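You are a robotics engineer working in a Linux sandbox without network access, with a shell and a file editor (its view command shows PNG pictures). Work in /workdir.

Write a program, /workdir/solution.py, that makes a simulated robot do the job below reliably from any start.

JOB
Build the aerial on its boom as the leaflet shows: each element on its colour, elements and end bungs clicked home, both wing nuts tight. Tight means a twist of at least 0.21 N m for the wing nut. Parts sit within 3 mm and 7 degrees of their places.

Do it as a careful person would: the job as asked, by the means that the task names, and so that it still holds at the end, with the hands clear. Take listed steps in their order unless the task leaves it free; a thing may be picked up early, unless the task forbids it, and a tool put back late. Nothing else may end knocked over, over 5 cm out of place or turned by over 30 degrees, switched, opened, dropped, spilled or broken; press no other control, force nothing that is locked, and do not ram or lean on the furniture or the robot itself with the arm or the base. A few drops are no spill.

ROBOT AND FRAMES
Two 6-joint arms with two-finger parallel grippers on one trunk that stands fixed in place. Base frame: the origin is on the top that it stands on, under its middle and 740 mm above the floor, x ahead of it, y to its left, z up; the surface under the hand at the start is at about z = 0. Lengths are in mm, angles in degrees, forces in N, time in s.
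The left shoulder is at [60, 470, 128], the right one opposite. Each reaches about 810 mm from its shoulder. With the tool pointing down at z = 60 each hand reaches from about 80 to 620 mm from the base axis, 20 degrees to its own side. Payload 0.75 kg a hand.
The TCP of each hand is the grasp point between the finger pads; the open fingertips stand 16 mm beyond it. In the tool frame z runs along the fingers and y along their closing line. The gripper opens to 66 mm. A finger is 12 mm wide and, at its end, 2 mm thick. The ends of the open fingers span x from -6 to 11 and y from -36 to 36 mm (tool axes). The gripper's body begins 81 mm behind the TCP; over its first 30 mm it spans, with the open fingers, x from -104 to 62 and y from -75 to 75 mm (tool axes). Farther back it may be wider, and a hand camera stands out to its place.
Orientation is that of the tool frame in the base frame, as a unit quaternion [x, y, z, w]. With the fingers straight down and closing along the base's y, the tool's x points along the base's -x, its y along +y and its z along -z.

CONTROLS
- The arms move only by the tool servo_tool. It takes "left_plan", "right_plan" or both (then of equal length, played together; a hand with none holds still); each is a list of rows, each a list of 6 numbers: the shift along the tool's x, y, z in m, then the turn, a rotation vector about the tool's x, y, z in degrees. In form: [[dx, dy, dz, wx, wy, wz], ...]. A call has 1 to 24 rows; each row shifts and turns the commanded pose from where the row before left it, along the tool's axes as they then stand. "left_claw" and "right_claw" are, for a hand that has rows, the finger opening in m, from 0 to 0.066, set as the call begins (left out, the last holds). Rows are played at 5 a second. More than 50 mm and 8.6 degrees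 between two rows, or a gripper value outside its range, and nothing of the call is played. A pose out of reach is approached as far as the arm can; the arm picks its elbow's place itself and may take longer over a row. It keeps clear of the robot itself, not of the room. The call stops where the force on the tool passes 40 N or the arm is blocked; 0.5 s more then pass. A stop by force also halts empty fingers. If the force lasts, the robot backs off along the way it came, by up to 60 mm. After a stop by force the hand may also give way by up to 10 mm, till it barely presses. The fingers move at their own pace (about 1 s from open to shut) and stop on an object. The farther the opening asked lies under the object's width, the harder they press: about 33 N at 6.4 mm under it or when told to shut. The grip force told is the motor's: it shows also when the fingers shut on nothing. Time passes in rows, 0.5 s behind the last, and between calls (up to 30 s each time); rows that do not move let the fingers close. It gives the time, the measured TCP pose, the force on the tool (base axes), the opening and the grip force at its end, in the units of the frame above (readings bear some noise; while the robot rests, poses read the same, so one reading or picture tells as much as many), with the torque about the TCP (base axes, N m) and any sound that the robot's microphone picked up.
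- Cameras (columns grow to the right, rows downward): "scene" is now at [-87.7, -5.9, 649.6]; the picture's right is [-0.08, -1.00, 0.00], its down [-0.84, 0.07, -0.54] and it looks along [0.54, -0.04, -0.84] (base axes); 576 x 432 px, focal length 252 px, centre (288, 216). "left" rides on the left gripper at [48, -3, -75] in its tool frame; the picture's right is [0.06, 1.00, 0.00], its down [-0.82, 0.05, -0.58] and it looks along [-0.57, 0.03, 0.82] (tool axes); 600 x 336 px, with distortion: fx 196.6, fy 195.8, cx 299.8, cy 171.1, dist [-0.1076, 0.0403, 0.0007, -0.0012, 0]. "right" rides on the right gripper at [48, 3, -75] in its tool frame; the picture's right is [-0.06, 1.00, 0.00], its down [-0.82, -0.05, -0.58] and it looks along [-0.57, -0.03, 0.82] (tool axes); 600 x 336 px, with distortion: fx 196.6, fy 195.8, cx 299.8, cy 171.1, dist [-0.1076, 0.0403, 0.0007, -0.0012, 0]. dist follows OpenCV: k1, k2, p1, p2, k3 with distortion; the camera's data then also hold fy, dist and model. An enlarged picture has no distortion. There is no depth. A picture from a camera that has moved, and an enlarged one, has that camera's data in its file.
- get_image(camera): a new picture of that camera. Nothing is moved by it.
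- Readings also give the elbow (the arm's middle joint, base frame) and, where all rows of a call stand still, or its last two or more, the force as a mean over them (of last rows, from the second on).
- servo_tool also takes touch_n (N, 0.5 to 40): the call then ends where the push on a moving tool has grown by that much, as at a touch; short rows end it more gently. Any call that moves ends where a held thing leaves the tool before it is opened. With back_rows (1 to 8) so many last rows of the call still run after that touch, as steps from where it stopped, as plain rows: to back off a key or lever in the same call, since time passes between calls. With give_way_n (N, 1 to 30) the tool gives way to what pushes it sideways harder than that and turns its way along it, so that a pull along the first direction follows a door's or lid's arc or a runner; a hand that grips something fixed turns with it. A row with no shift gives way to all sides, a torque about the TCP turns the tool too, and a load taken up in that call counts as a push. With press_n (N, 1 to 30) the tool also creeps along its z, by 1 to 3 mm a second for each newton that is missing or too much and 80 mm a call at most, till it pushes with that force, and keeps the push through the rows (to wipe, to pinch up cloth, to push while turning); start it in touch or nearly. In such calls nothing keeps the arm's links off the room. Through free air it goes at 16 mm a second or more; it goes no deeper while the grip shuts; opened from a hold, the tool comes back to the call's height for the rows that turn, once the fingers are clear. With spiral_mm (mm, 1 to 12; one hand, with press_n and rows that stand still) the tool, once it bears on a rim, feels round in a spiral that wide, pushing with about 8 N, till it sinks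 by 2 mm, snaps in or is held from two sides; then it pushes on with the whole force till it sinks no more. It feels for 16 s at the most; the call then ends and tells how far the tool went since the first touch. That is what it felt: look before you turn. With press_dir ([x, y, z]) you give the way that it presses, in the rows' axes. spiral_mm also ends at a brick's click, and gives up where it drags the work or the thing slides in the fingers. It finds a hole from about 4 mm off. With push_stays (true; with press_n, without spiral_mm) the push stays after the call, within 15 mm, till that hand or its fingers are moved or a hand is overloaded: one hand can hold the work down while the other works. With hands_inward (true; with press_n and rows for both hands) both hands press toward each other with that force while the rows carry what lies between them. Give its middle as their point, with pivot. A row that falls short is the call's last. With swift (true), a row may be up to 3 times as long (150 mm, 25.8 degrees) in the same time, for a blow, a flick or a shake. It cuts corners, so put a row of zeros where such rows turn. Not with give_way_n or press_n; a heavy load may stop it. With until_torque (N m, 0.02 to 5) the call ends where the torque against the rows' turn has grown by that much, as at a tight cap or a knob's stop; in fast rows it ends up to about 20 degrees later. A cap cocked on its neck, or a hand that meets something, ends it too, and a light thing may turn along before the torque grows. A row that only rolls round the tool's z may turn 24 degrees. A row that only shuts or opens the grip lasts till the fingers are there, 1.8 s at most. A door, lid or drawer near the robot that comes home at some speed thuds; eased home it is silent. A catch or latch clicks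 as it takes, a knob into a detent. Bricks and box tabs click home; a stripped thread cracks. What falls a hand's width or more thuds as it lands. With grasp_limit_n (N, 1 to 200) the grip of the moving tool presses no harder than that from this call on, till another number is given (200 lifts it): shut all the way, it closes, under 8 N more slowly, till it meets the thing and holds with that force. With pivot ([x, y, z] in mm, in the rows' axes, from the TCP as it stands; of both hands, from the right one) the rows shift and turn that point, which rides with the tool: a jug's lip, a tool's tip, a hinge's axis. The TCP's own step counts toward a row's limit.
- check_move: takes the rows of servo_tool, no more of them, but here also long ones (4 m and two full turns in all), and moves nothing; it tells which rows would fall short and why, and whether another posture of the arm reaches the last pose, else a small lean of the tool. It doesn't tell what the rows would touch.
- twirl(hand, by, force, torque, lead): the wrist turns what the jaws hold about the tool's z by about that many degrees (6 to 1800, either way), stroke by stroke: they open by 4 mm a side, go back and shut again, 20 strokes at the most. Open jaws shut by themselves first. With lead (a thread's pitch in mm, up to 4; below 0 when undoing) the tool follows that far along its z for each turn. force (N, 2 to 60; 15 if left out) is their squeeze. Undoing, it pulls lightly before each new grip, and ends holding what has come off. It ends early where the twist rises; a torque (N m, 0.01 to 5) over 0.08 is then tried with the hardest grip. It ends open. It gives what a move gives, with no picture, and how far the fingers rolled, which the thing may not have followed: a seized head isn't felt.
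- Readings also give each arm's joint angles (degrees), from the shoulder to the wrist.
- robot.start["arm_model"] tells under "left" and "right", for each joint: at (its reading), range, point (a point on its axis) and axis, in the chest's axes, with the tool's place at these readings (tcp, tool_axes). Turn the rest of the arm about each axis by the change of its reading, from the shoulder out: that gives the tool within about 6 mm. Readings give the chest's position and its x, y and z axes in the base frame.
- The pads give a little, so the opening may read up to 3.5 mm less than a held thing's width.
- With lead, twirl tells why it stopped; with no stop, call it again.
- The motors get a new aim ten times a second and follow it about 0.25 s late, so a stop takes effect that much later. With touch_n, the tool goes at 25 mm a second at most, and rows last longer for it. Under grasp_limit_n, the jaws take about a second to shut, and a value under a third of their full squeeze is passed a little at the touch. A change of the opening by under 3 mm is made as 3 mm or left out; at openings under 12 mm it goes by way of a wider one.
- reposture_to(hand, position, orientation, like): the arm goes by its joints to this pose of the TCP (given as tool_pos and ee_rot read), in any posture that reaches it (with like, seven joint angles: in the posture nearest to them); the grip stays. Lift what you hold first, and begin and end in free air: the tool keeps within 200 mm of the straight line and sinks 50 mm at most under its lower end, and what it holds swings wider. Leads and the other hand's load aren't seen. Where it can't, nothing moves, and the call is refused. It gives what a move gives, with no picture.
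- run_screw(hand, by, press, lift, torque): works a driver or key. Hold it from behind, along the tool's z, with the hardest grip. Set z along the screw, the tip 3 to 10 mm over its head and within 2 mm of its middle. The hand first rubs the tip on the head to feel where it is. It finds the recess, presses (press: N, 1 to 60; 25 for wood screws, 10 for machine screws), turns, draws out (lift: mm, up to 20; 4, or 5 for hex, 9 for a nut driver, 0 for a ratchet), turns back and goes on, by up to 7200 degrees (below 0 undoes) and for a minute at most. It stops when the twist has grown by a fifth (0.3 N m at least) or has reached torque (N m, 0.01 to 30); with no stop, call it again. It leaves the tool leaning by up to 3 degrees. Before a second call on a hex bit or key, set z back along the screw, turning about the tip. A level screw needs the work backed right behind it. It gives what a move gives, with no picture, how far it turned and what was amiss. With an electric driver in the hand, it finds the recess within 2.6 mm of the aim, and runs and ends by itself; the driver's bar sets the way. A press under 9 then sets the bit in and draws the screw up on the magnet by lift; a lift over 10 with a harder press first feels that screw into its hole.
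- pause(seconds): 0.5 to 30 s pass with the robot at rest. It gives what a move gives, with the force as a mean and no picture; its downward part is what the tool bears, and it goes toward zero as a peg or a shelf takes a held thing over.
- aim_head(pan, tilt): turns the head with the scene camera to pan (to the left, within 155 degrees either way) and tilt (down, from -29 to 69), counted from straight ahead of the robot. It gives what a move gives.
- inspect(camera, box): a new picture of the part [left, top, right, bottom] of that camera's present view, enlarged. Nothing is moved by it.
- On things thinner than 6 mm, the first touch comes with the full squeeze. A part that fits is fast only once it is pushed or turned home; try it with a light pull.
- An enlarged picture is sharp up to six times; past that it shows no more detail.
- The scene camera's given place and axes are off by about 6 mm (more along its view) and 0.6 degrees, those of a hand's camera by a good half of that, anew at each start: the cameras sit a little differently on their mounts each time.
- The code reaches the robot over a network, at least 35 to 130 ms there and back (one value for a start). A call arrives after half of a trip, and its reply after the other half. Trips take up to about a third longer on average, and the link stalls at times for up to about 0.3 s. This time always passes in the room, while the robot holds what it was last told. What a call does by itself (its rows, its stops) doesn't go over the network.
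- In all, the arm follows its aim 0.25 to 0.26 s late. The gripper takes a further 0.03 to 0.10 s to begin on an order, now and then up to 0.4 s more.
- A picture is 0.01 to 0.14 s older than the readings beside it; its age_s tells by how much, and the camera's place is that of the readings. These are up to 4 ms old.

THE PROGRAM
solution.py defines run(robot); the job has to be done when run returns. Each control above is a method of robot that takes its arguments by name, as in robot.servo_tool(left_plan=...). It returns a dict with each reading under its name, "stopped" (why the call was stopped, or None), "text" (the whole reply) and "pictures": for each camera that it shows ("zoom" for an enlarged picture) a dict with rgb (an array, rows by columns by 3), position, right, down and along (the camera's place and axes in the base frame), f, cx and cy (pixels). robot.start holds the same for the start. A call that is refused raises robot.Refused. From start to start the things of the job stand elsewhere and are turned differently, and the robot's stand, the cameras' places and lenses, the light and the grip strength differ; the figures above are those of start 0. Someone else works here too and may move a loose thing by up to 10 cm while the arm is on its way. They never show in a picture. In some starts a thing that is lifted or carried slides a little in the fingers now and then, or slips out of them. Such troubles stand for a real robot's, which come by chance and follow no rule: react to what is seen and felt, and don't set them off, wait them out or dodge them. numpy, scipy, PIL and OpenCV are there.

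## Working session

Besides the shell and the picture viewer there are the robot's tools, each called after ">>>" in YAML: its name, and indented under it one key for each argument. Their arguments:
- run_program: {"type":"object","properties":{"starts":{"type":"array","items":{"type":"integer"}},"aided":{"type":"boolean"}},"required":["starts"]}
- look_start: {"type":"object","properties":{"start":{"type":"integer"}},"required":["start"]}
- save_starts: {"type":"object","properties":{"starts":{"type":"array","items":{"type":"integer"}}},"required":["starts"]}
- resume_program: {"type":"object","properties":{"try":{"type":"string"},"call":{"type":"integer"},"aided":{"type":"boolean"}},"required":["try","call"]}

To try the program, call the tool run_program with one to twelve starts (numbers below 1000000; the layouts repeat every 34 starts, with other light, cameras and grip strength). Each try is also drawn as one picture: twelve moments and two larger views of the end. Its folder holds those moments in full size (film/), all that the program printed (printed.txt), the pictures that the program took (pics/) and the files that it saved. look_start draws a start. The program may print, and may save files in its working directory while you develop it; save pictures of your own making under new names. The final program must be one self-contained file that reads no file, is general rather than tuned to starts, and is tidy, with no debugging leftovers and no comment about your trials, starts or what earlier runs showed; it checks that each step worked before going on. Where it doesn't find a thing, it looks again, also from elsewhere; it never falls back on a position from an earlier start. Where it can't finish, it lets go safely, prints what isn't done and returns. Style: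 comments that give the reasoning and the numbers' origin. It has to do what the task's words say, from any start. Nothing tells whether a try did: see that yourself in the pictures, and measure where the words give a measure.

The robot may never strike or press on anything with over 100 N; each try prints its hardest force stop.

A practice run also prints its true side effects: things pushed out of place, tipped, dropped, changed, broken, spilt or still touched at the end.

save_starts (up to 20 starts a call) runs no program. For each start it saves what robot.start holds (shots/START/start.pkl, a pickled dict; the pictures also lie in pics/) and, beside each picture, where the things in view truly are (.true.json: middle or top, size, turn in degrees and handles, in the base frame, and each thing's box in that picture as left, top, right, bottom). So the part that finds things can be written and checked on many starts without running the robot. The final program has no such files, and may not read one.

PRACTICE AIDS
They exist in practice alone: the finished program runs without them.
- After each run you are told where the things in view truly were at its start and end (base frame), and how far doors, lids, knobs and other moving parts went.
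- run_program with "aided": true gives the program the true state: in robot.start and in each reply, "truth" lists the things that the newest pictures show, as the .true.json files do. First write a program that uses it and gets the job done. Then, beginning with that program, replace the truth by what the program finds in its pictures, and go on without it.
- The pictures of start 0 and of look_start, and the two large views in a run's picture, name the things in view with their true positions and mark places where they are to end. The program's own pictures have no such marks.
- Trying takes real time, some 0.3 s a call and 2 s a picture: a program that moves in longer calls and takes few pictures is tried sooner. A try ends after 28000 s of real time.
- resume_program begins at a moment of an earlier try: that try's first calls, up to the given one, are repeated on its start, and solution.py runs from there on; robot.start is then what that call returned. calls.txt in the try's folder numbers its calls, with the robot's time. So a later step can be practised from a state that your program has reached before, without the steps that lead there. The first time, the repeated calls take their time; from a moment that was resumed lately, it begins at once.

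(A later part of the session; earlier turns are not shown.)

```bash
cd /workdir; grep -c "Trying again" runs/060_*/printed.txt; grep -h "Trying again" runs/060_*/printed.txt | sort | uniq -c | sort -rn | head -30; ls runs/060_start86 | head -30; wc runs/060_start86/printed.txt runs/060_start86/log.txt
```

```text
runs/060_start71/printed.txt:1
runs/060_start72/printed.txt:1
runs/060_start75/printed.txt:2
runs/060_start78/printed.txt:6
runs/060_start79/printed.txt:0
runs/060_start80/printed.txt:2
runs/060_start81/printed.txt:0
runs/060_start83/printed.txt:1
runs/060_start84/printed.txt:2
runs/060_start85/printed.txt:2
runs/060_start86/printed.txt:9
runs/060_start87/printed.txt:1
      7 Trying again: no hand can get at the reflector
      2 Trying again: the cover lies otherwise than it seemed
      2 Trying again: the blue element sits too deep in the fingers
      1 Trying again: the yellow element is not where it was
      1 Trying again: the white element is not to be found
      1 Trying again: the stud can't be made out
      1 Trying again: the second bung is not where it was
      1 Trying again: the red element sits too deep in the fingers
      1 Trying again: the red element is not where it was
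      1 Trying again: the red element does not go home
      1 Trying again: the green element sits too deep in the fingers
      1 Trying again: the first bung is not where it was
      1 Trying again: the fingers missed the second nut
      1 Trying again: the cover does not go home
      1 Trying again: stopped in row 8 (right hand): the held thing left the tool; the commanded pose is now the measured one
      1 Trying again: stopped in row 6 (right hand): the held thing left the tool; the commanded pose is now the measured one
      1 Trying again: stopped in row 15 (right hand): the held thing left the tool; the commanded pose is now the measured one
      1 Trying again: something is in the way of the left hand
      1 Trying again: no hand can get at the green element
calls.txt
film
film.png
log.txt
pics
printed.txt
solution.py
state115.pkl
state1241.pkl
state1267.pkl
state1358.pkl
state1369.pkl
state1385.pkl
state1403.pkl
state1421.pkl
state143.pkl
state1439.pkl
state1457.pkl
state1475.pkl
state1495.pkl
state194.pkl
state222.pkl
state270.pkl
state297.pkl
state312.pkl
state348.pkl
state378.pkl
state418.pkl
state443.pkl
state469.pkl
   511   5836  32930 runs/060_start86/printed.txt
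  1495  30550 194206 runs/060_start86/log.txt
  2006  36386 227136 total
```

```bash
cd /workdir; cat src/85_nuts.py
```

```text
# ---------------------------------------------------------------------------------------------
# Wing nuts: the fingertips, one each side of the boss, push the wings round like a fork
# ---------------------------------------------------------------------------------------------

FORK = 19.0             # the opening: 2.7 mm clear of the boss on each side
STROKE = 160.0          # the wrist rolls from this far one way to as far the other
CLEAR = 27.0            # drawn back this far, the fingertips pass 11 mm over the wings
# The twist grows by 0.006 N m a degree once the nut is down. A reading holds 0.03 N m of the
# wrist's friction and 0.04 of noise, so nearly twice the 0.21 that is asked leaves no doubt.
SNUG, TIGHT = 0.12, 0.40


class Fork:
    """A hand that rolls about the axis of its last joint, round a nut on its stud. The other
    joints stay at rest meanwhile, so their friction holds the hand in place.

    Beside the reflector's upright there is no room for that unless the hand leans away."""

    def __init__(self, arm, nut, lean):
        self.arm, self.nut, self.axis = arm, nut, turn(*lean) @ DOWN
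        # The lowest corner of a fingertip, 13.6 mm out, stays 2.5 mm over the nut's foot.
        self.depth = 11 - 2.5 - 13.6 * np.sin(np.radians(np.linalg.norm(lean))) - FINGERTIPS[2]
        self.axis = self.axis @ turn(z=-arm.joints_for(self.pose(0))[5])

    def pose(self, roll, back=0.0):
        """`roll` is the wrist's angle. The hand's axis crosses the nut's at the wings' middle."""
        return (shift(*carry(self.nut.pose, 11 * Z)) @ self.axis @ turn(z=roll)
                @ shift(z=self.depth - back) @ nudge(np.eye(4), self.arm.errors[12:]))

    def fits(self, obstacles):
        return all(obstacles.arm_clear(self.arm, self.pose(roll, back), FORK + 5, 2)
                   for roll in np.linspace(-STROKE, STROKE, 17) for back in (0, CLEAR))

    def entry(self):
        """The first roll at which the fingers come down midway between the wings, 40 degrees
        before they meet them."""
        wings = (inv(self.pose(0)) @ self.nut.pose)[:2, 0]
        return (np.degrees(np.arctan2(wings[1], wings[0])) + STROKE) % 180 - STROKE

    def roll_to(self, end, step, **options):
        """Gives why it was stopped, if it was."""
        angle = end - self.arm.joints[5]
        count = int(abs(angle) / step) + 1
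        stopped = self.arm.play([STILL[:5] + [float(angle / count)]] * count + [STILL], **options)
        if stopped and "force" in stopped:
            raise Trouble(stopped)
        return stopped or ""

    def come_down(self, tool, inward):
        """The shift `inward` is made last, when the fingers are round the boss."""
        arm, over = self.arm, tool @ shift(z=-18)
        self.roll_to(arm.joints_for(tool)[5], 23.0, opening=FORK)
        arm.move(over, 6.0)
        arm.settle(over, 1.0, 3.0)
        arm.move(tool @ shift(z=-3), 6.0)
        arm.move(shift(*inward) @ tool, 6.0)
        arm.settle(shift(*inward) @ tool, 1.0, 1.0)

    def spin(self, inward):
        """One stroke with the fingers apart; True if the nut has come down."""
        self.come_down(self.pose(self.entry()), inward)
        return "torque" in self.roll_to(STROKE, 8.0, until_torque=SNUG)

    def twist(self):
        """About the tool's z it is the last joint's own torque, free of the others' friction."""
        readings = [self.arm.robot.pause(seconds=0.5)[self.arm.side + "_torque"] for _ in range(3)]
        return abs(self.arm.read[:3, 2] @ np.mean(readings, 0))

    def squeeze(self, inward):
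        """One stroke with the fingers shut on the boss, since apart they ride up over the wings
        at 0.3 N m. Gives the twist that was reached, or None if the grip failed.

        The hand now turns about the nut's own axis, and bears down lightly: left to itself it
        would wander enough to lift the boom out of its cradle."""
        def turned(angle):
            return axis @ turn(z=-angle) @ inv(axis) @ halfway

        arm, axis, twist = self.arm, shift(*carry(self.nut.pose, 5 * Z)), None
        halfway = self.pose(self.entry() + 50, -1.5) @ shift(-FINGERTIPS[0])
        self.come_down(turned(-30), 0 * Z)
        arm.open_to(0)
        print('   squeezed', arm.opening, gap(turned(-30), arm.pose), arm.force) #DBG
        for angle in (-30, -20, *range(-12, 49, 6)):
            if arm.reply["stopped"] or not 10.5 < arm.opening < 15:     # the boss is 13.6 mm thick
                twist = None
                break
            arm.push(shift(*inward) @ turned(angle), -3 * Z)
            twist = self.twist()
            print('   twist', angle, round(twist, 2), arm.opening, arm.force, gap(shift(*inward) @ turned(angle), arm.pose)) #DBG
            if twist > TIGHT:
                break
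        ease(arm)
        return twist

    def withdraw(self):
        """Comes off the wings first, lest they lift the boom by their friction, and makes sure of
        its height, lest a finger undo the nut as the wrist rolls back."""
        arm = self.arm
        if arm.opening < FORK - 2:
            arm.open_to(FORK + 4)
        self.roll_to(arm.joints[5] - 20, 10.0)
        clear = self.pose(arm.joints[5], CLEAR)
        arm.move(clear, 8.0)
        arm.settle(clear, 3.0, 2.5)


class Screwer(Fitter):

    def fork_for(self, nut):
        """The most upright fork that has room, by the nearer arm if it can."""
        nut.pose = self.boom.pose @ nut.seat
        obstacles = self.obstacles(nut, self.boom, above=nut.pose[2, 3] + 4)
        arms = sorted(self.arms, key=lambda arm: apart(arm.shoulder, nut.pose)[0])
        for lean, arm, bearing in itertools.product((0, 12, 16, 20, 25), arms, (0, 30, -30, 180)):
            about = (self.boom.pose @ turn(z=bearing))[:3, 1]
            fork = Fork(arm, nut, -lean * about)
            if np.isfinite(fork.axis).all() and fork.fits(obstacles):
                print('  fork', arm.side, lean, bearing) #DBG
                return fork
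        raise Trouble("no hand has room to turn the %s" % nut.name)

    def see_nut(self, arm, nut):
        """A nut on its stud shows how its wings stand, and where the boom has slid to. It runs
        down from 6 to 12 mm under the tip. The boom can roll 9 degrees in its cradle."""
        for _ in range(2):
            place = shift(nut.seat[0, 3], 0, nut.home.tip - 9 - BOOM_AXIS)
            view = arm.picture_of(carry(nut.pose, box(56, 56, (-5, 25))))
            self.hide_behind(view, arm, nut, self.boom)
            fits = []
            for roll in (0, 9, -9):
                guesses = [self.boom.pose @ shift(z=BOOM_AXIS) @ turn(x=roll) @ place @ turn(z=yaw)
                           for yaw in range(0, 180, 12)]
                fits.append(locate([view], nut.shape, guesses, 8, (3, 3, 2, 1, 1, 8), keep=6))
                if fits[-1].support > 0.6:
                    break
            fit = best(fits)
            debug_view(view, [(nut.shape, fit.pose)], 'nut %.2f' % fit.support); print('  nut', np.array([f.support for f in fits]), carry(inv(self.boom.pose), fit.pose[:3, 3]), 'yaw %.0f' % np.degrees(np.arctan2(fit.pose[1, 0], fit.pose[0, 0])), fit.pose[:2, 2]) #DBG
            if fit.support > SEEN:
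                self.slide_boom((inv(self.boom.pose) @ fit.pose)[0, 3] - nut.seat[0, 3])
                nut.pose = fit.pose
                return
            arm.move(arm.pose @ shift(z=-20), 8.0)
        nut.lose()
        raise Trouble("the %s is not on its stud" % nut.name)

    def tighten(self, nut):
        """Half a turn a stroke; a nut has about six turns to go. Each stroke also draws the loose
        boom toward the middle of its play, or it would wander off. If the boom is left rolled
        over against the posts, up to two more squeezes right it."""
        fork = self.fork_for(nut)
        arm, snug, tight = fork.arm, False, 0
        self.call_on(arm)
        self.travel(arm, fork.pose(0, 45), opening=FORK + 4)
        arm.move(fork.pose(0, CLEAR), 8.0)
        for _ in range(28):
            self.see_nut(arm, nut)
            seen = inv(self.boom.pose) @ nut.pose
            if tight > 2 or tight and abs(seen[1, 2]) < np.sin(np.radians(4)):
                return
            inward = (self.way_to_middle(7.5) / 5
                      - np.clip(carry(seen, 8 * Z)[1], -6, 6) * self.boom.pose[:3, 1])
            if snug:
                twist = fork.squeeze(inward)
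                if twist is not None:
                    snug, tight = twist > SNUG, tight + (twist > TIGHT)
            else:
                snug = fork.spin(inward)
                print('  stroke', arm.joints[5].round(), snug, inward, gap(shift(*inward) @ fork.pose(arm.joints[5]), arm.pose)) #DBG
            fork.withdraw()
        if not tight:
            raise Trouble("the %s does not come tight" % nut.name)
```

```bash
cd /workdir; grep -n "STATE 12\|STATE 13" runs/060_start86/printed.txt; awk '/STATE 1241/,/STATE 1385/' runs/060_start86/printed.txt | cut -c1-200
```

```text
423:STATE 1241 wall 2434 cpu 260 sim 2215
433:STATE 1267 wall 2468 cpu 267 sim 2261
468:STATE 1358 wall 2640 cpu 279 sim 2419
474:STATE 1369 wall 2738 cpu 361 sim 2424
479:STATE 1385 wall 2839 cpu 425 sim 2567
STATE 1241 wall 2434 cpu 260 sim 2215
[v239]  slide 0.33 [ 0.56  3.81  0.57  0.02 -0.01 -0.04] 4.0
[v240]  on stud reflector 0.33 [ 0.97  2.16  0.64  0.24 -0.05  0.61]
MOVE 1251 second nut right 30 move [ 140. -231.    9.] [200. -80.]
[v241]  spot second nut 0.71 [ 1.65 -0.77 -0.21  0.2   1.21 -0.05]
[v242]  spot second nut 0.79 [-0.33  0.35 -0.48 -0.24 -0.2  -0.11]
  closed 7.2 8.2 [ 0.04  0.61  0.44 -0.07  0.12 -0.16]
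[v243]  grip second nut 0.8 [-0.34 -0.18 -0.36  0.27  0.44 -0.58] 7.2
[v244]  grip second nut 0.72 [-0.3  -0.16  0.68  0.21 -0.75 -0.17] 7.2
[v245]  spot second nut 0.68 [-0.41  0.64  1.42 -0.3   0.17 -0.26]
STATE 1267 wall 2468 cpu 267 sim 2261
[v246]  slide 0.33 [ 0.55  3.74  0.57  0.02 -0.01 -0.03] 4.0
[v247]  on stud reflector 0.33 [ 1.01  2.17  0.6   0.24 -0.05  0.6 ]
MOVE 1277 second nut left 0 mount [200. -79.  10.] mount
[v248]  spot second nut 0.64 [-0.4  -2.64  1.62  0.2   0.1  -0.01]
[v249]  spot second nut 0.67 [ 0.24  0.32 -0.4   0.16  0.14  0.2 ]
  closed 12.4 13.6 [ 0.58 -0.38 -0.03  0.49 -0.09  0.12]
[v250]  grip second nut 0.67 [ 0.21 -0.1  -0.01  0.44  0.36 -0.14] 12.4
[v251]  grip second nut 0.73 [-0.19  0.07  0.23 -0.3  -0.36  0.09] 12.4
  aerial 0.38 [-3.87  0.53 -0.26] [-0.    0.    0.01]
[v252]  boom 0.01 [-3.86  0.57 -0.26] [-0.    0.    0.01]
[v253]  stud 0.33 [6.97 3.15 1.7 ]
[v254]  seat reflector 0.57 [ 0.27  5.8   5.02  0.63  0.04 -2.03]
  peck [0. 0.] [ 2.41  0.45  5.25 -0.42 -0.69 -0.18] past entry 1.3 [0.9 0.5 0. ]
   push [ 1.73  0.26  4.95 -0.33 -0.45  0.55] [ 0.93 -0.04  0.89]
  peck [0.  1.2] [ 2.02 -1.64  4.53 -0.67 -0.93  0.14] past entry 2.0 [1.7 0.3 7.4]
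   push [ 1.92 -1.74  4.62 -0.75 -0.84  0.14] [0.27 0.01 3.98]
  peck [-1.04  0.6 ] [ 1.05 -0.14  4.33 -0.67 -0.6  -0.19] past entry 2.2 [-0.8  1.4  9.1]
   push [ 1.25 -0.64  4.42 -0.91 -0.84  0.14] [-1.24  2.18  6.01]
  peck [-1.04 -0.6 ] [ 0.78  0.36  4.66 -0.16 -0.13  0.23] past entry 1.8 [-3.3  4.9  6.5]
   push [ 1.18 -0.44  4.34 -0.34 -0.45  0.14] [-2.37  3.75  4.98]
  peck [ 0.  -1.2] [ 1.23 -0.05  4.35 -0.41 -0.04  0.14] past entry 2.2 [0.4 1.  9.8]
   push [ 1.72 -0.34  4.52 -0.83 -0.76  0.06] [0.1  1.76 8.2 ]
  peck [ 1.04 -0.6 ] [ 0.58 -0.24  4.44 -0.5  -0.44 -0.18] past entry 2.1 [-1.1 -0.6  1.8]
   push [ 0.7  -0.24  4.45 -0.17 -0.46  0.14] [-0.58  0.08  0.45]
  peck [1.04 0.6 ] [ 2.08 -0.84  4.25 -0.34 -0.61  0.14] past entry 2.3 [ 0.3 -1.2  8.5]
   push [ 2.45 -1.34  4.09 -1.42 -1.47  0.13] [ 0.45 -0.29  9.72]
[v255]  grip second nut 0.73 [-0.29  0.06 -0.46 -0.63 -2.68  0.53] 12.4
  aerial 0.35 [-2.52  0.62 -0.  ] [ 0.   -0.01  0.02]
[v256]  boom 0.03 [-2.53  0.59 -0.  ] [ 0.   -0.    0.02]
[v257]  stud 0.18 [3.64 6.99 4.53]
Trying again: the stud can't be made out
[v258]  grip second nut 0.71 [-0.06  0.03 -0.04 -0.1  -0.35  0.02] 12.4
[v259]  grip second nut 0.66 [ 0.17 -0.05 -0.19  0.14  0.3  -0.08] 12.4
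[v260]  spot second nut 0.69 [-0.15  0.83  1.85 -0.04 -0.03 -0.33]
STATE 1358 wall 2640 cpu 279 sim 2419
[v261]  slide 0.31 [ 0.52 -8.48  0.36  0.01 -0.01 -0.02] 0.9
[v262]  on stud reflector 0.22 [-4.1  -7.08 -2.36  1.41  0.77 -2.38]
  gone reflector
[v263]  search reflector [349.  91.] 0.29 0.06
[v264]  search reflector [427. 106.] 0.56 0.56
STATE 1369 wall 2738 cpu 361 sim 2424
[v265]  slide 0.33 [ 0.62 -8.91  0.43  0.01 -0.01 -0.01] 0.9
[v266]  spot reflector 0.57 [-8.15 -2.77 11.24  0.26  0.24  0.85]
[v267]  spot reflector 0.57 [-0.62 -0.04  1.55 -1.44 -0.43 -0.58]
Trying again: no hand can get at the reflector
STATE 1385 wall 2839 cpu 425 sim 2567
```

```bash
cd /workdir; sed -n 355,424p runs/060_start86/printed.txt | cut -c1-200
```

```text
[v215]  grip first nut 0.66 [-1.39  0.01  0.37 -0.45 -0.54 -0.01] 12.4
[v216]  grip first nut 0.63 [-0.46 -0.02  0.46 -0.09 -1.07  0.44] 12.4
  aerial 0.67 [1.53 1.41 0.21] [-0.33  0.52  0.4 ]
[v217]  boom 0.89 [1.52 1.04 0.21] [-0.32  0.58  0.12]
[v218]  stud 0.79 [-0.14  0.97  0.81]
[v219]  seat cover 0.92 [ 0.39 -1.14 -0.43 -0.07 -0.11  0.4 ]
  peck [0. 0.] [ 0.04  0.38 -1.02 -0.48 -0.35  0.08] past entry 7.5 [ 1.4 -0.9  6.6]
[v220]  grip first nut 0.69 [ 0.08  0.05 -0.1  -0.18 -0.86 -0.88] 12.4
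  push [ 0.15  0.27 -1.1   0.02 -0.04  0.16] [-2.56  3.44  4.29]
  aerial 0.51 [-0.27  0.29 -0.7 ] [-0.21  0.18 -0.15]
[v221]  boom 0.94 [-0.27  0.3  -0.74] [-0.23  0.18 -0.1 ]
  fork left 0 0
[v222]  nut [0.65] [-69.75  -0.08  77.01] yaw -89 [ 0. -0.]
  stroke 160.0 False [ 0.08 -0.21  0.  ] [1.61 1.85 2.53 0.53 0.34 0.24]
[v223]  nut [0.74] [-70.24   0.32  76.93] yaw 14 [ 0. -0.]
  stroke 160.0 False [-0.35 -0.38  0.  ] [1.1  1.32 2.49 0.28 0.3  0.24]
[v224]  nut [0.73] [-69.58   0.18  76.81] yaw 12 [ 0. -0.]
  stroke 160.0 False [-0.21 -0.42  0.  ] [ 0.8   0.71 -0.58  0.46  0.12  0.11]
[v225]  nut [0.72] [-68.62   0.39  75.78] yaw 11 [ 0.01 -0.  ]
  stroke 160.0 False [-0.44 -0.26  0.  ] [ 1.7   0.43 -1.36  0.28 -0.06  0.11]
[v226]  nut [0.71] [-68.52   0.13  75.51] yaw 11 [ 0.01 -0.  ]
  stroke 160.0 False [-0.18 -0.08  0.  ] [ 1.5   1.21  0.8   0.28 -0.06  0.1 ]
[v227]  nut [0.71] [-69.22   0.59  75.3 ] yaw 11 [ 0.01 -0.  ]
  stroke 159.0 False [-0.64 -0.05  0.  ] [ 0.41  0.9  -3.97  0.57  0.08 -0.03]
[v228]  nut [0.73] [-69.69   0.59  74.82] yaw 11 [ 0.01 -0.  ]
  stroke 160.0 False [-0.64 -0.11  0.  ] [ 0.9   0.54  2.99  0.18 -0.03  0.05]
[v229]  nut [0.74] [-68.66   0.6   74.5 ] yaw 12 [ 0.01 -0.  ]
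  stroke 160.0 False [-0.64  0.04 -0.  ] [ 2.    1.14 -0.39  0.17 -0.03  0.14]
[v230]  nut [0.73] [-69.59   0.42  74.42] yaw 11 [ 0.01 -0.  ]
  stroke 160.0 False [-0.46  0.   -0.  ] [ 1.5   0.89 -0.22  0.1   0.11  0.15]
[v231]  nut [0.72] [-69.17   0.53  73.95] yaw 11 [ 0. -0.]
  stroke 159.0 False [-0.56  0.05 -0.  ] [ 2.2   1.67  0.88  0.5  -0.13  0.09]
[v232]  nut [0.72] [-70.38   0.36  73.79] yaw 12 [ 0. -0.]
  stroke 160.0 False [-0.4  -0.15  0.  ] [2.   1.09 1.34 0.5  0.23 0.19]
[v233]  nut [0.72] [-69.7    0.32  73.72] yaw 11 [ 0. -0.]
  stroke 77.0 True [-0.35 -0.21  0.  ] [-0.39  0.94  0.05  0.69  0.8   0.12]
[v234]  nut [0.59 0.35 0.46] [-71.2    0.2   73.96] yaw -86 [ 0. -0.]
   squeezed 11.7 [ 0.72 -0.41  0.08  0.66  0.16  0.09] [-0.98  1.42 -0.19]
   twist -30 0.05 11.7 [ 2.54 -2.78  2.69] [ 0.54  0.28 -0.44  0.29 -0.11  0.02]
   twist -20 0.1 11.8 [-3.46  5.29 -3.4 ] [0.27 0.91 1.36 0.15 0.17 0.8 ]
   twist -12 0.12 11.8 [ 0.02  0.34 -2.5 ] [0.39 1.47 1.17 0.15 0.26 0.89]
   twist -6 0.15 12.0 [-3.53  5.22 -4.07] [0.4  1.6  2.77 0.2  0.21 1.21]
   twist 0 0.17 12.0 [-0.61  1.95 -2.8 ] [0.43 1.28 1.57 0.25 0.16 1.25]
   twist 6 0.22 12.1 [-3.82  5.85 -4.75] [0.58 1.35 1.48 0.39 0.14 1.56]
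   twist 12 0.24 12.2 [-4.25  5.86 -4.99] [0.95 1.55 1.38 0.39 0.19 1.69]
   twist 18 0.26 12.3 [-2.03  2.46 -3.41] [1.03 1.17 0.17 0.28 0.21 1.68]
   twist 24 0.28 12.4 [-4.01  6.24 -5.4 ] [1.04 0.78 1.26 0.18 0.13 1.95]
   twist 30 0.32 12.4 [-4.82  6.66 -5.26] [0.97 0.8  1.56 0.19 0.08 2.05]
   twist 36 0.36 12.5 [ 2.23 -3.13  6.2 ] [ 1.23  0.45 -0.04  0.19  0.02  2.19]
   twist 42 0.39 12.5 [-4.97  6.3  -4.63] [1.61 0.97 1.17 0.19 0.19 2.68]
   twist 48 0.4 12.7 [-5.15  6.5  -5.16] [1.42 1.01 1.06 0.18 0.14 2.84]
[v235]  nut [0.47 0.78] [-67.07  -6.3   80.6 ] yaw 31 [-0.16 -0.01]
   squeezed 11.7 [ 0.68  0.4   3.23  0.31  0.01 -0.22] [-2.82  4.13  0.06]
   twist -30 0.06 11.7 [-1.56  1.84 -2.02] [-3.04  0.02  1.8  -0.25 -0.14 -0.58]
   twist -20 0.21 11.7 [-2.03  0.9   2.58] [-2.   -0.06  1.7  -0.39  0.1   1.05]
   twist -12 0.35 12.4 [ 0.98 -2.75  7.33] [ 0.36 -0.4   2.19 -0.51  0.1   2.29]
   twist -6 0.43 12.7 [ 1.35 -3.09  5.61] [ 0.82 -0.38  2.29 -0.54 -0.04  3.11]
[v236]  nut [0.52 0.67] [-68.18   0.55  79.43] yaw 24 [-0.15 -0.02]
   squeezed 11.7 [-0.14  0.88  0.59  0.19 -0.03 -0.01] [-4.11  5.98 -0.54]
   twist -30 0.07 11.7 [-4.31  6.6   3.28] [-0.59  0.44  0.19  0.07  0.2  -0.01]
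   twist -20 0.24 11.9 [-2.37  1.66  2.95] [-0.69 -0.02  0.18  0.07  0.18  1.27]
   twist -12 0.42 12.7 [ 1.62 -3.55 10.6 ] [ 0.31 -0.05  0.17 -0.15  0.29  2.6 ]
[v237]  nut [0.57 0.75] [-68.49   0.41  79.66] yaw 21 [-0.15 -0.01]
   squeezed 11.7 [-0.89  0.37  0.05  0.07  0.23 -0.13] [-2.98  4.24 -0.27]
   twist -30 0.04 11.7 [-2.52  2.53  1.74] [-1.68  0.05 -0.15  0.18  0.11 -0.13]
   twist -20 0.26 12.0 [-4.88  5.61  0.39] [-0.96 -0.02 -0.16  0.16 -0.04  1.5 ]
   twist -12 0.47 13.0 [-0.65 -1.    5.09] [-0.35 -0.23 -0.27 -0.   -0.17  1.99]
[v238]  nut [0.57 0.71] [-68.98   1.4   79.86] yaw 18 [-0.15 -0.01]
STATE 1241 wall 2434 cpu 260 sim 2215
[v239]  slide 0.33 [ 0.56  3.81  0.57  0.02 -0.01 -0.04] 4.0
```

```bash
cd /workdir; cat src/80_fit.py
```

```text
# ---------------------------------------------------------------------------------------------
# Fitting the parts to the boom, which lies loose in its cradle and slides along it at 1 N
# ---------------------------------------------------------------------------------------------

# Places tried for a hole that has 0.8 mm of play on its stud, in three rounds.
PECKS = [[0 * Z, *ring(0 * Z, UP, 1.2, 6)], [0 * Z, *ring(0 * Z, UP, 1.6, 8)], ring(0 * Z, UP, 2.6, 12)]
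PUSHES = (4, 10, 15, 20, 24, 27, 30)        # N; push fits go home at 5 to about 25


class Fitter(Bench):

    def slide_boom(self, way):
        self.boom.pose = self.boom.pose @ shift(x=way)
        for part in self.parts:
            if part.seat is not None:
                part.pose = self.boom.pose @ part.seat

    def way_to_middle(self, most):
        """The shift, of `most` mm at most, toward the middle of the boom's play. The cradle's
        posts are in the way of the reflector's foot from -7 mm on, of the white element from 11."""
        slid = (inv(self.cradle.pose) @ self.boom.pose)[0, 3]
        return np.clip(2 - slid, -most, most) * self.boom.pose[:3, 0]

    def aerial(self, parts):
        return joined([(self.boom.shape, np.eye(4))] + [(part.shape, part.seat) for part in parts])

    def see_boom(self, arm, point, reach=8, needed=True):
        """The boom's pose as this hand sees it round a point of it, true to 0.3 mm there.

        The mounted parts hide much of it, so they help to find it; but as some of them have
        play, the last fit is of the boom alone."""
        guess = self.boom.pose
        view = arm.picture_of(carry(guess, point + box(70 + 2 * reach, 50, (-20, 10))))
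        near = [part for part in self.parts
                if part.seat is not None and abs(part.seat[0, 3] - point[0]) < 120]

        def fit_from(shape, start, deviations, reaches):
            lever = leverage(guess[:3, :3] @ (shape.middle - point))
            spread = lever @ local_spread(guess, deviations) @ lever.T
            return refine([view], shape, start, start, spread, reaches)

        self.hide_behind(view, arm, self.boom, *near)
        aerial = self.aerial(near)
        fit = best(fit_from(aerial, guess @ shift(x, y), (3, 3, 1, .5, .4, .5), (12, 6, 3))
                   for x in range(-reach, reach + 1, 2) for y in (-1.5, 1.5))
        print('  aerial', round(fit.support, 2), carry(inv(guess) @ fit.pose, point) - point, gap(guess, fit.pose)[3:]) #DBG
        if fit.support < CHANCE:
            if needed:
                raise Trouble("the boom can't be made out")
            return guess
        view.blockers += [(part.shape, fit.pose @ part.seat, 0.5) for part in near]
        fit = fit_from(self.boom.shape, fit.pose, (.7, .7, .5, .3, .3, .3), (4, 3))
        debug_view(view, [(self.boom.shape, fit.pose)], 'boom %.2f' % fit.support); print('  boom', round(fit.support, 2), carry(inv(guess) @ fit.pose, point) - point, gap(guess, fit.pose)[3:]) #DBG
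        if fit.support < CHANCE and not needed:
            return guess
        self.slide_boom((carry(inv(guess) @ fit.pose, point) - point)[0])
        return fit.pose

    def see_stud(self, arm, tip, rough):
        """The boom's pose as the tip of a stud alone gives it, true to 0.2 mm: the holes round it
        have play. Its height stays as calibrated, since that is what the camera tells worst."""
        stud = Shape([stud_solid(tip[0], tip[2])])
        guess = shift(*(carry(rough, tip) - carry(self.boom.pose, tip))[:2]) @ self.boom.pose
        view = arm.picture_of(carry(guess, tip + box(24, 24, (-10, 0))))
        self.hide_behind(view, arm, self.boom)
        fit = locate([view], stud, [guess], 8, (2, 2, .01, .01, .01, .01), keep=3, restarts=0)
        debug_view(view, [(stud, fit.pose)], 'stud %.2f' % fit.support); print('  stud', round(fit.support, 2), gap(guess, fit.pose)[:3]) #DBG
        if fit.support < CHANCE:
            raise Trouble("the stud can't be made out")
        self.slide_boom((inv(self.boom.pose) @ fit.pose)[0, 3])
        return fit.pose

    def see_seated(self, arm, part, place):
        view = arm.picture_of(carry(place, box(80, 80, (-5, 25))))
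        self.hide_behind(view, arm, part)
        fit = locate([view], part.shape, [place], 8, (3, 3, 3, 2, 2, 4))
        debug_view(view, [(part.shape, fit.pose)], 'seat %.2f' % fit.support); print('  seat', part.name, round(fit.support, 2), gap(place, fit.pose)) #DBG
        return fit

    def stations(self, part, seat, grip):
        """The tool's poses on the last of the way to a seat. A peg or stud is sighted from 32 mm
        to one side, where the part does not hide it and the camera looks nearly straight down.
        A bung leaves the boom's mouth in sight from as far back."""
        tool = self.boom.pose @ seat @ inv(grip)
        if part.home.tip is None:
            inward = self.boom.pose[:3, :3] @ seat[:3, 2]
            return [shift(*-32 * inward) @ tool, tool]
        over = raised(tool, part.home.tip + 9 - seat[2, 3])
        return [shift(*tool[:3, :2] @ (-32, 8) * (1, 1, 0)) @ over, over, tool]

    def seat_for(self, arm, part, grip, things, spare=0):
        """The seat that this arm reaches most easily with this grip among `things`, or None.
        A plan keeps some mm and degrees to `spare`, as no part is gripped just as planned."""
        things = [thing for thing in things if thing not in (part, self.boom, self.cradle)]
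        tall = Obstacles(things, above=62)      # the fingers work over all that is lower
        loose = Obstacles([thing for thing in things if thing.seat is None])
        width, easiest, most = abs(carry(grip, part.shape.solids[0])[:, 1]).max() * 2, None, 1 + spare
        for seat in part.home.seats:
            tools = self.stations(part, seat, grip)
            ease = min(leeway(arm.joints_for(np.array(tools))).min(), 30)
            if ease > most and tools[0][2, 2] < -0.85 and all(
                    tall.arm_clear(arm, tool, width + 10, 2 + spare)
                    and loose.clear(part.shape, tool @ grip, 4 + spare) for tool in tools):
                easiest, most = seat, ease
        if easiest is not None and part.home.tip is None:
            return easiest if self.boom_hold(self.other(arm), easiest[0, 3], things) else None
        return easiest

    def sight(self, arm, seat):
        """Carries the held part over its peg or stud; gives the seat's pose in the base frame."""
        tip = np.array([seat[0, 3], 0, arm.held.home.tip])
        boom = self.see_boom(arm, tip, needed=not arm.held.on_stud)
        if arm.held.on_stud:
            boom = self.see_stud(arm, tip, boom)
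        for under in self.on_top(tip[2]):
            # The bare boom bears out up to 0.4 of such a part's edges, the part itself over 0.55.
            if self.see_seated(arm, under, boom @ under.seat).support < 0.46:
                raise Trouble("the %s is no longer on its stud" % under.name)
        arm.move(raised(boom @ seat, tip[2] + 9 - seat[2, 3]) @ inv(arm.grip), 8.0)
        return boom @ seat

    def approach(self, arm):
        """Brings the held part to the first station of a seat, and gives that seat. If the part
        has swung in the fingers on the way, the seat and the station are chosen anew."""
        part = arm.held
        for _ in range(3):
            seat = self.seat_for(arm, part, arm.grip, self.things.values())
            if seat is None:
                break
            station = self.stations(part, seat, arm.grip)[0]
            distance, angle = apart(arm.pose, station)
            if distance < 45 and angle < 25:
                arm.move(station, 8.0)
            else:
                self.travel(arm, station)
            if not self.check_grip(arm):
                break
            if apart(station, self.stations(part, seat, arm.grip)[0])[1] < 6:
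                return seat
        raise Trouble("the %s can't be mounted as it is held" % part.name)

    @staticmethod
    def short_of(arm, place):
        """How far the held part still has to go down."""
        return (arm.pose @ arm.grip)[2, 3] - place[2, 3]

    def clip_on(self, arm, seat, _):
        """An element's legs meet the boom 9 mm over its seat and its peg 4 mm over it. If it
        stays that high, more force would only drive it up between the fingers."""
        if carry(seat @ inv(arm.grip), FINGERTIPS)[2] < BOOM_TOP + 1:
            raise Trouble("the %s sits too deep in the fingers" % arm.held.name)
        place = self.sight(arm, seat)
        tool = place @ inv(arm.grip)
        arm.move(raised(tool, 12), 4.0)
        arm.settle(raised(tool, 12), 0.5, 1.2)
        arm.move(tool, 2.0)
        for force in PUSHES:
            high = self.short_of(arm, place) > (7 if force < 20 else 3.5)
            if arm.clicked or arm.reply["stopped"] or force > 4 and high:
                break
            arm.push(tool, -force * Z)
            print('  push', force, gap(tool, arm.pose), arm.force, arm.clicked) #DBG
        ease(arm)
        arm.relieve()
        return arm.clicked

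    def peck(self, arm, place, entry, offsets):
        """Lowers the held part from just over its stud's tip, which it meets `entry` above its
        place, till it has gone 4 mm past that. Gives the place at which it did, or None."""
        for tried in (shift(*offset) @ place for offset in offsets):
            tool = tried @ inv(arm.grip)
            arm.move(raised(tool, entry + 3), 4.0)
            arm.settle(raised(tool, entry + 3), 0.45, 1.2)
            arm.move(raised(tool, entry - 7), 2.0)
            print('  peck', (tried - place)[:2, 3], gap(tool, arm.pose), 'past entry', round(entry - gap(tool, arm.pose)[2], 1), arm.force) #DBG
            if self.short_of(arm, place) > entry - 4 and arm.force[2] < 10:
                arm.push(raised(tool, entry - 7), -3 * Z)       # only the joints may have stuck
                ease(arm)
                print('   push', gap(tool, arm.pose), arm.force) #DBG
            if self.short_of(arm, place) < entry - 4:
                return tried
            arm.relieve()
        return None

    def slip_on(self, arm, seat, attempt):
        """Lowers a part over a stud, and presses it down with 4 N."""
        entry = arm.held.home.tip - arm.held.home.roof - seat[2, 3]
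        place = self.peck(arm, self.sight(arm, seat), entry, PECKS[attempt])
        grip = arm.grip
        if place is None or not self.check_grip(arm):
            return False
        # The hand also sinks where the part has only slid or tipped in the fingers.
        if apart(grip, arm.grip)[0] > 3 or grip[:3, 2] @ arm.grip[:3, 2] < np.cos(np.radians(10)):
            return False
        if arm.held.name == "reflector":        # it draws the boom along by the stud
            way = self.way_to_middle(20)
            arm.move(shift(*way) @ arm.pose, 2.0)
            self.slide_boom(way @ self.boom.pose[:3, 0])
            place = shift(*way) @ place
            print('  centred', way, gap(place @ inv(grip), arm.pose), arm.force) #DBG
        # From here the stud guides the part, so the hand goes straight down from where it is.
        tool = place @ inv(grip)
        while self.short_of(arm, place) > 4 and arm.force[2] < 15:
            arm.move(raised(tool, max(0, self.short_of(arm, place) - 14)), 3.0)
            print('  down', gap(tool, arm.pose), arm.force) #DBG
        arm.relieve()
        arm.push(tool, -4 * Z)
        print('  push', gap(tool, arm.pose), arm.force) #DBG
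        down = self.short_of(arm, place) < 3
        ease(arm)
        return down

    def boom_hold(self, arm, busy, things):
        """A hold on the boom from above, well away from the other hand's work at x = `busy`."""
        obstacles = Obstacles([thing for thing in things if thing not in (self.boom, self.cradle)])
        choice = [hold for x in (120, 150, 95, 30, 0, 180, -30)
                  for hold in holds((-np.sign(busy) * x, 0, 33), Y, -Z, 15, leans=(15, -15))]
        for hold in sorted(choice, key=lambda hold: hold.use == "free"):
            tool = self.boom.pose @ hold.tool
            if leeway(arm.joints_for(tool)) > 8 and obstacles.can_take(arm, tool, hold, 6):
                return hold
        return None

    def hold_boom(self, arm, busy):
        hold = self.boom_hold(arm, busy, [thing for thing in self.things.values()
                                          if thing is not self.other(arm).held])
        if hold is None:
            raise Trouble("the %s hand can't get at the boom" % arm.side)
        self.travel(arm, self.boom.pose @ hold.tool @ shift(z=-30), opening=15 + PLAY)
        # A bare stretch of the boom tells nothing of its slide, so none is searched for.
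        tool = self.see_boom(arm, carry(hold.tool, FINGERTIPS) + 12 * Z, 0) @ hold.tool
        arm.move(tool, 8.0)
        arm.settle(tool, 0.5, 1.5)
        arm.open_to(0)
        if not 10 < arm.opening < 18:
            raise Trouble("the %s hand missed the boom" % arm.side)

    def release_boom(self, arm, taken_at):
        self.slide_boom(gap(taken_at, arm.pose)[:3] @ self.boom.pose[:3, 0])
        arm.open_to(15 + PLAY)
        arm.move(arm.pose @ shift(z=-LOOK_BACK), 10.0)

    def centre_boom(self):
        """Slides the boom back if it has come within 3 mm of either end of its play."""
        if np.linalg.norm(self.way_to_middle(40)) < 6:
            return
        for arm, busy in itertools.product(self.arms, SIDES):
            if self.boom_hold(arm, busy, self.things.values()):
                self.call_on(arm)
                self.hold_boom(arm, busy)
                taken_at = arm.pose
                arm.move(shift(*self.way_to_middle(40)) @ taken_at, 2.0)
                print('  centred', self.way_to_middle(40), gap(taken_at, arm.pose), arm.force) #DBG
                self.release_boom(arm, taken_at)
                return self.park(arm)

    def plug_in(self, arm, seat, _):
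        """The helper holds the boom against the push. Steps of 3 mm keep the joints moving one
        way, which steers the spigot to 0.6 mm. It is 10 mm long and rubs for the last 9."""
        helper, inward = self.other(arm), self.boom.pose[:3, :3] @ seat[:3, 2]
        end = np.array([np.sign(seat[0, 3]) * BOOM_END, 0, BOOM_AXIS])
        self.hold_boom(helper, end[0])
        arm.note(helper.reply)
        for reach, backs in ((12, (25, 22, 19)), (0, (16, 13, 10.5, 8))):
            tool = self.see_boom(arm, end, reach) @ seat @ inv(arm.grip)
            for back in backs:
                arm.move(shift(*-back * inward) @ tool, 4.0)
                print('  in', back, gap(shift(*-back * inward) @ tool, arm.pose)[:3], arm.force) #DBG
        helper.note(arm.reply)
        brace = helper.pose
        for force in range(4, 32, 3):
            back = gap(arm.pose, tool)[:3] @ inward
            short = back + gap(brace, helper.pose)[:3] @ inward
            # From 28 N on the grips slip, so a spigot that bears on the rim is given up before.
            on_rim = short > 7.5 and -arm.force @ inward > 21
            if arm.clicked or arm.reply["stopped"] or on_rim or short < -3:
                break
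            strain({arm: arm.aim_for(shift(*-back * inward) @ tool, force * inward),
                    helper: helper.aim_for(brace, -force * inward - 2 * Z)})
            print('  push', force, gap(tool, arm.pose), gap(brace, helper.pose), arm.force, helper.force, arm.clicked) #DBG
        ease(arm, helper)
        arm.relieve()
        if not arm.clicked:
            arm.move(shift(*-20 * inward) @ arm.pose, 4.0)
        helper.note(arm.reply)
        self.release_boom(helper, brace)
        arm.note(helper.reply)
        return arm.clicked

    def mount(self, arm):
        part = arm.held
        fitting = (self.slip_on if part.on_stud else
                   self.plug_in if part.home.tip is None else self.clip_on)
        arm.clicked = False
        for attempt in range(len(PECKS)):
            seat = self.approach(arm)
            if fitting(arm, seat, attempt):
                self.let_go(arm, 30)
                return self.check_seat(arm, part, seat)
            self.lift_off(arm)
        raise Trouble("the %s does not go home" % part.name)

    def lift_off(self, arm):
        """Draws the held part straight up off any peg or stud."""
        arm.relieve()
        part, pose = arm.held, inv(self.boom.pose) @ arm.pose @ arm.grip
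        if part.home.tip is not None and abs(pose[1, 3]) < 30 and pose[2, 3] < part.home.tip + 5:
            arm.move(raised(arm.pose, part.home.tip + 10 - pose[2, 3]), 4.0)

    def check_seat(self, arm, part, seat):
        """Sees the part and the boom from the same place, so that the arm's errors drop out.

        What has clicked is home, and a wing nut sits askew till it is turned. Any other part is
        either round its stud or, to be beside it, 15 mm away at least. Depth is what the camera
        tells worst, and no part can sit too low, so only a part that sits high is off."""
        part.seat = seat
        self.slide_boom(0)
        point = np.array([np.clip(seat[0, 3], -BOOM_END, BOOM_END), 0, BOOM_TOP])
        for _ in range(2):
            place = self.see_boom(arm, point, 4, needed=False) @ seat
            if arm.clicked or "nut" in part.name:
                return
            fit = self.see_seated(arm, part, place)
            miss = gap(place, fit.pose)
            if (fit.support > SEEN and np.hypot(*miss[:2]) < 7 and -8 < miss[2] < 3
                    and np.linalg.norm(miss[3:]) < 7):
                return
            arm.move(arm.pose @ shift(z=-30), 10.0)
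        part.lose()
        if fit.support > SEEN:
            self.take_back(arm, part, fit.pose)
        raise Trouble("the %s is not in its place" % part.name)

    def take_back(self, arm, part, pose):
        """Takes a part again, in the grip that has just let it go."""
        tool = pose @ inv(arm.grip)
        arm.move(tool, 6.0)
        arm.settle(tool, 0.8, 1.0)
        arm.open_to(0)
        arm.held, part.pose = part, pose
```

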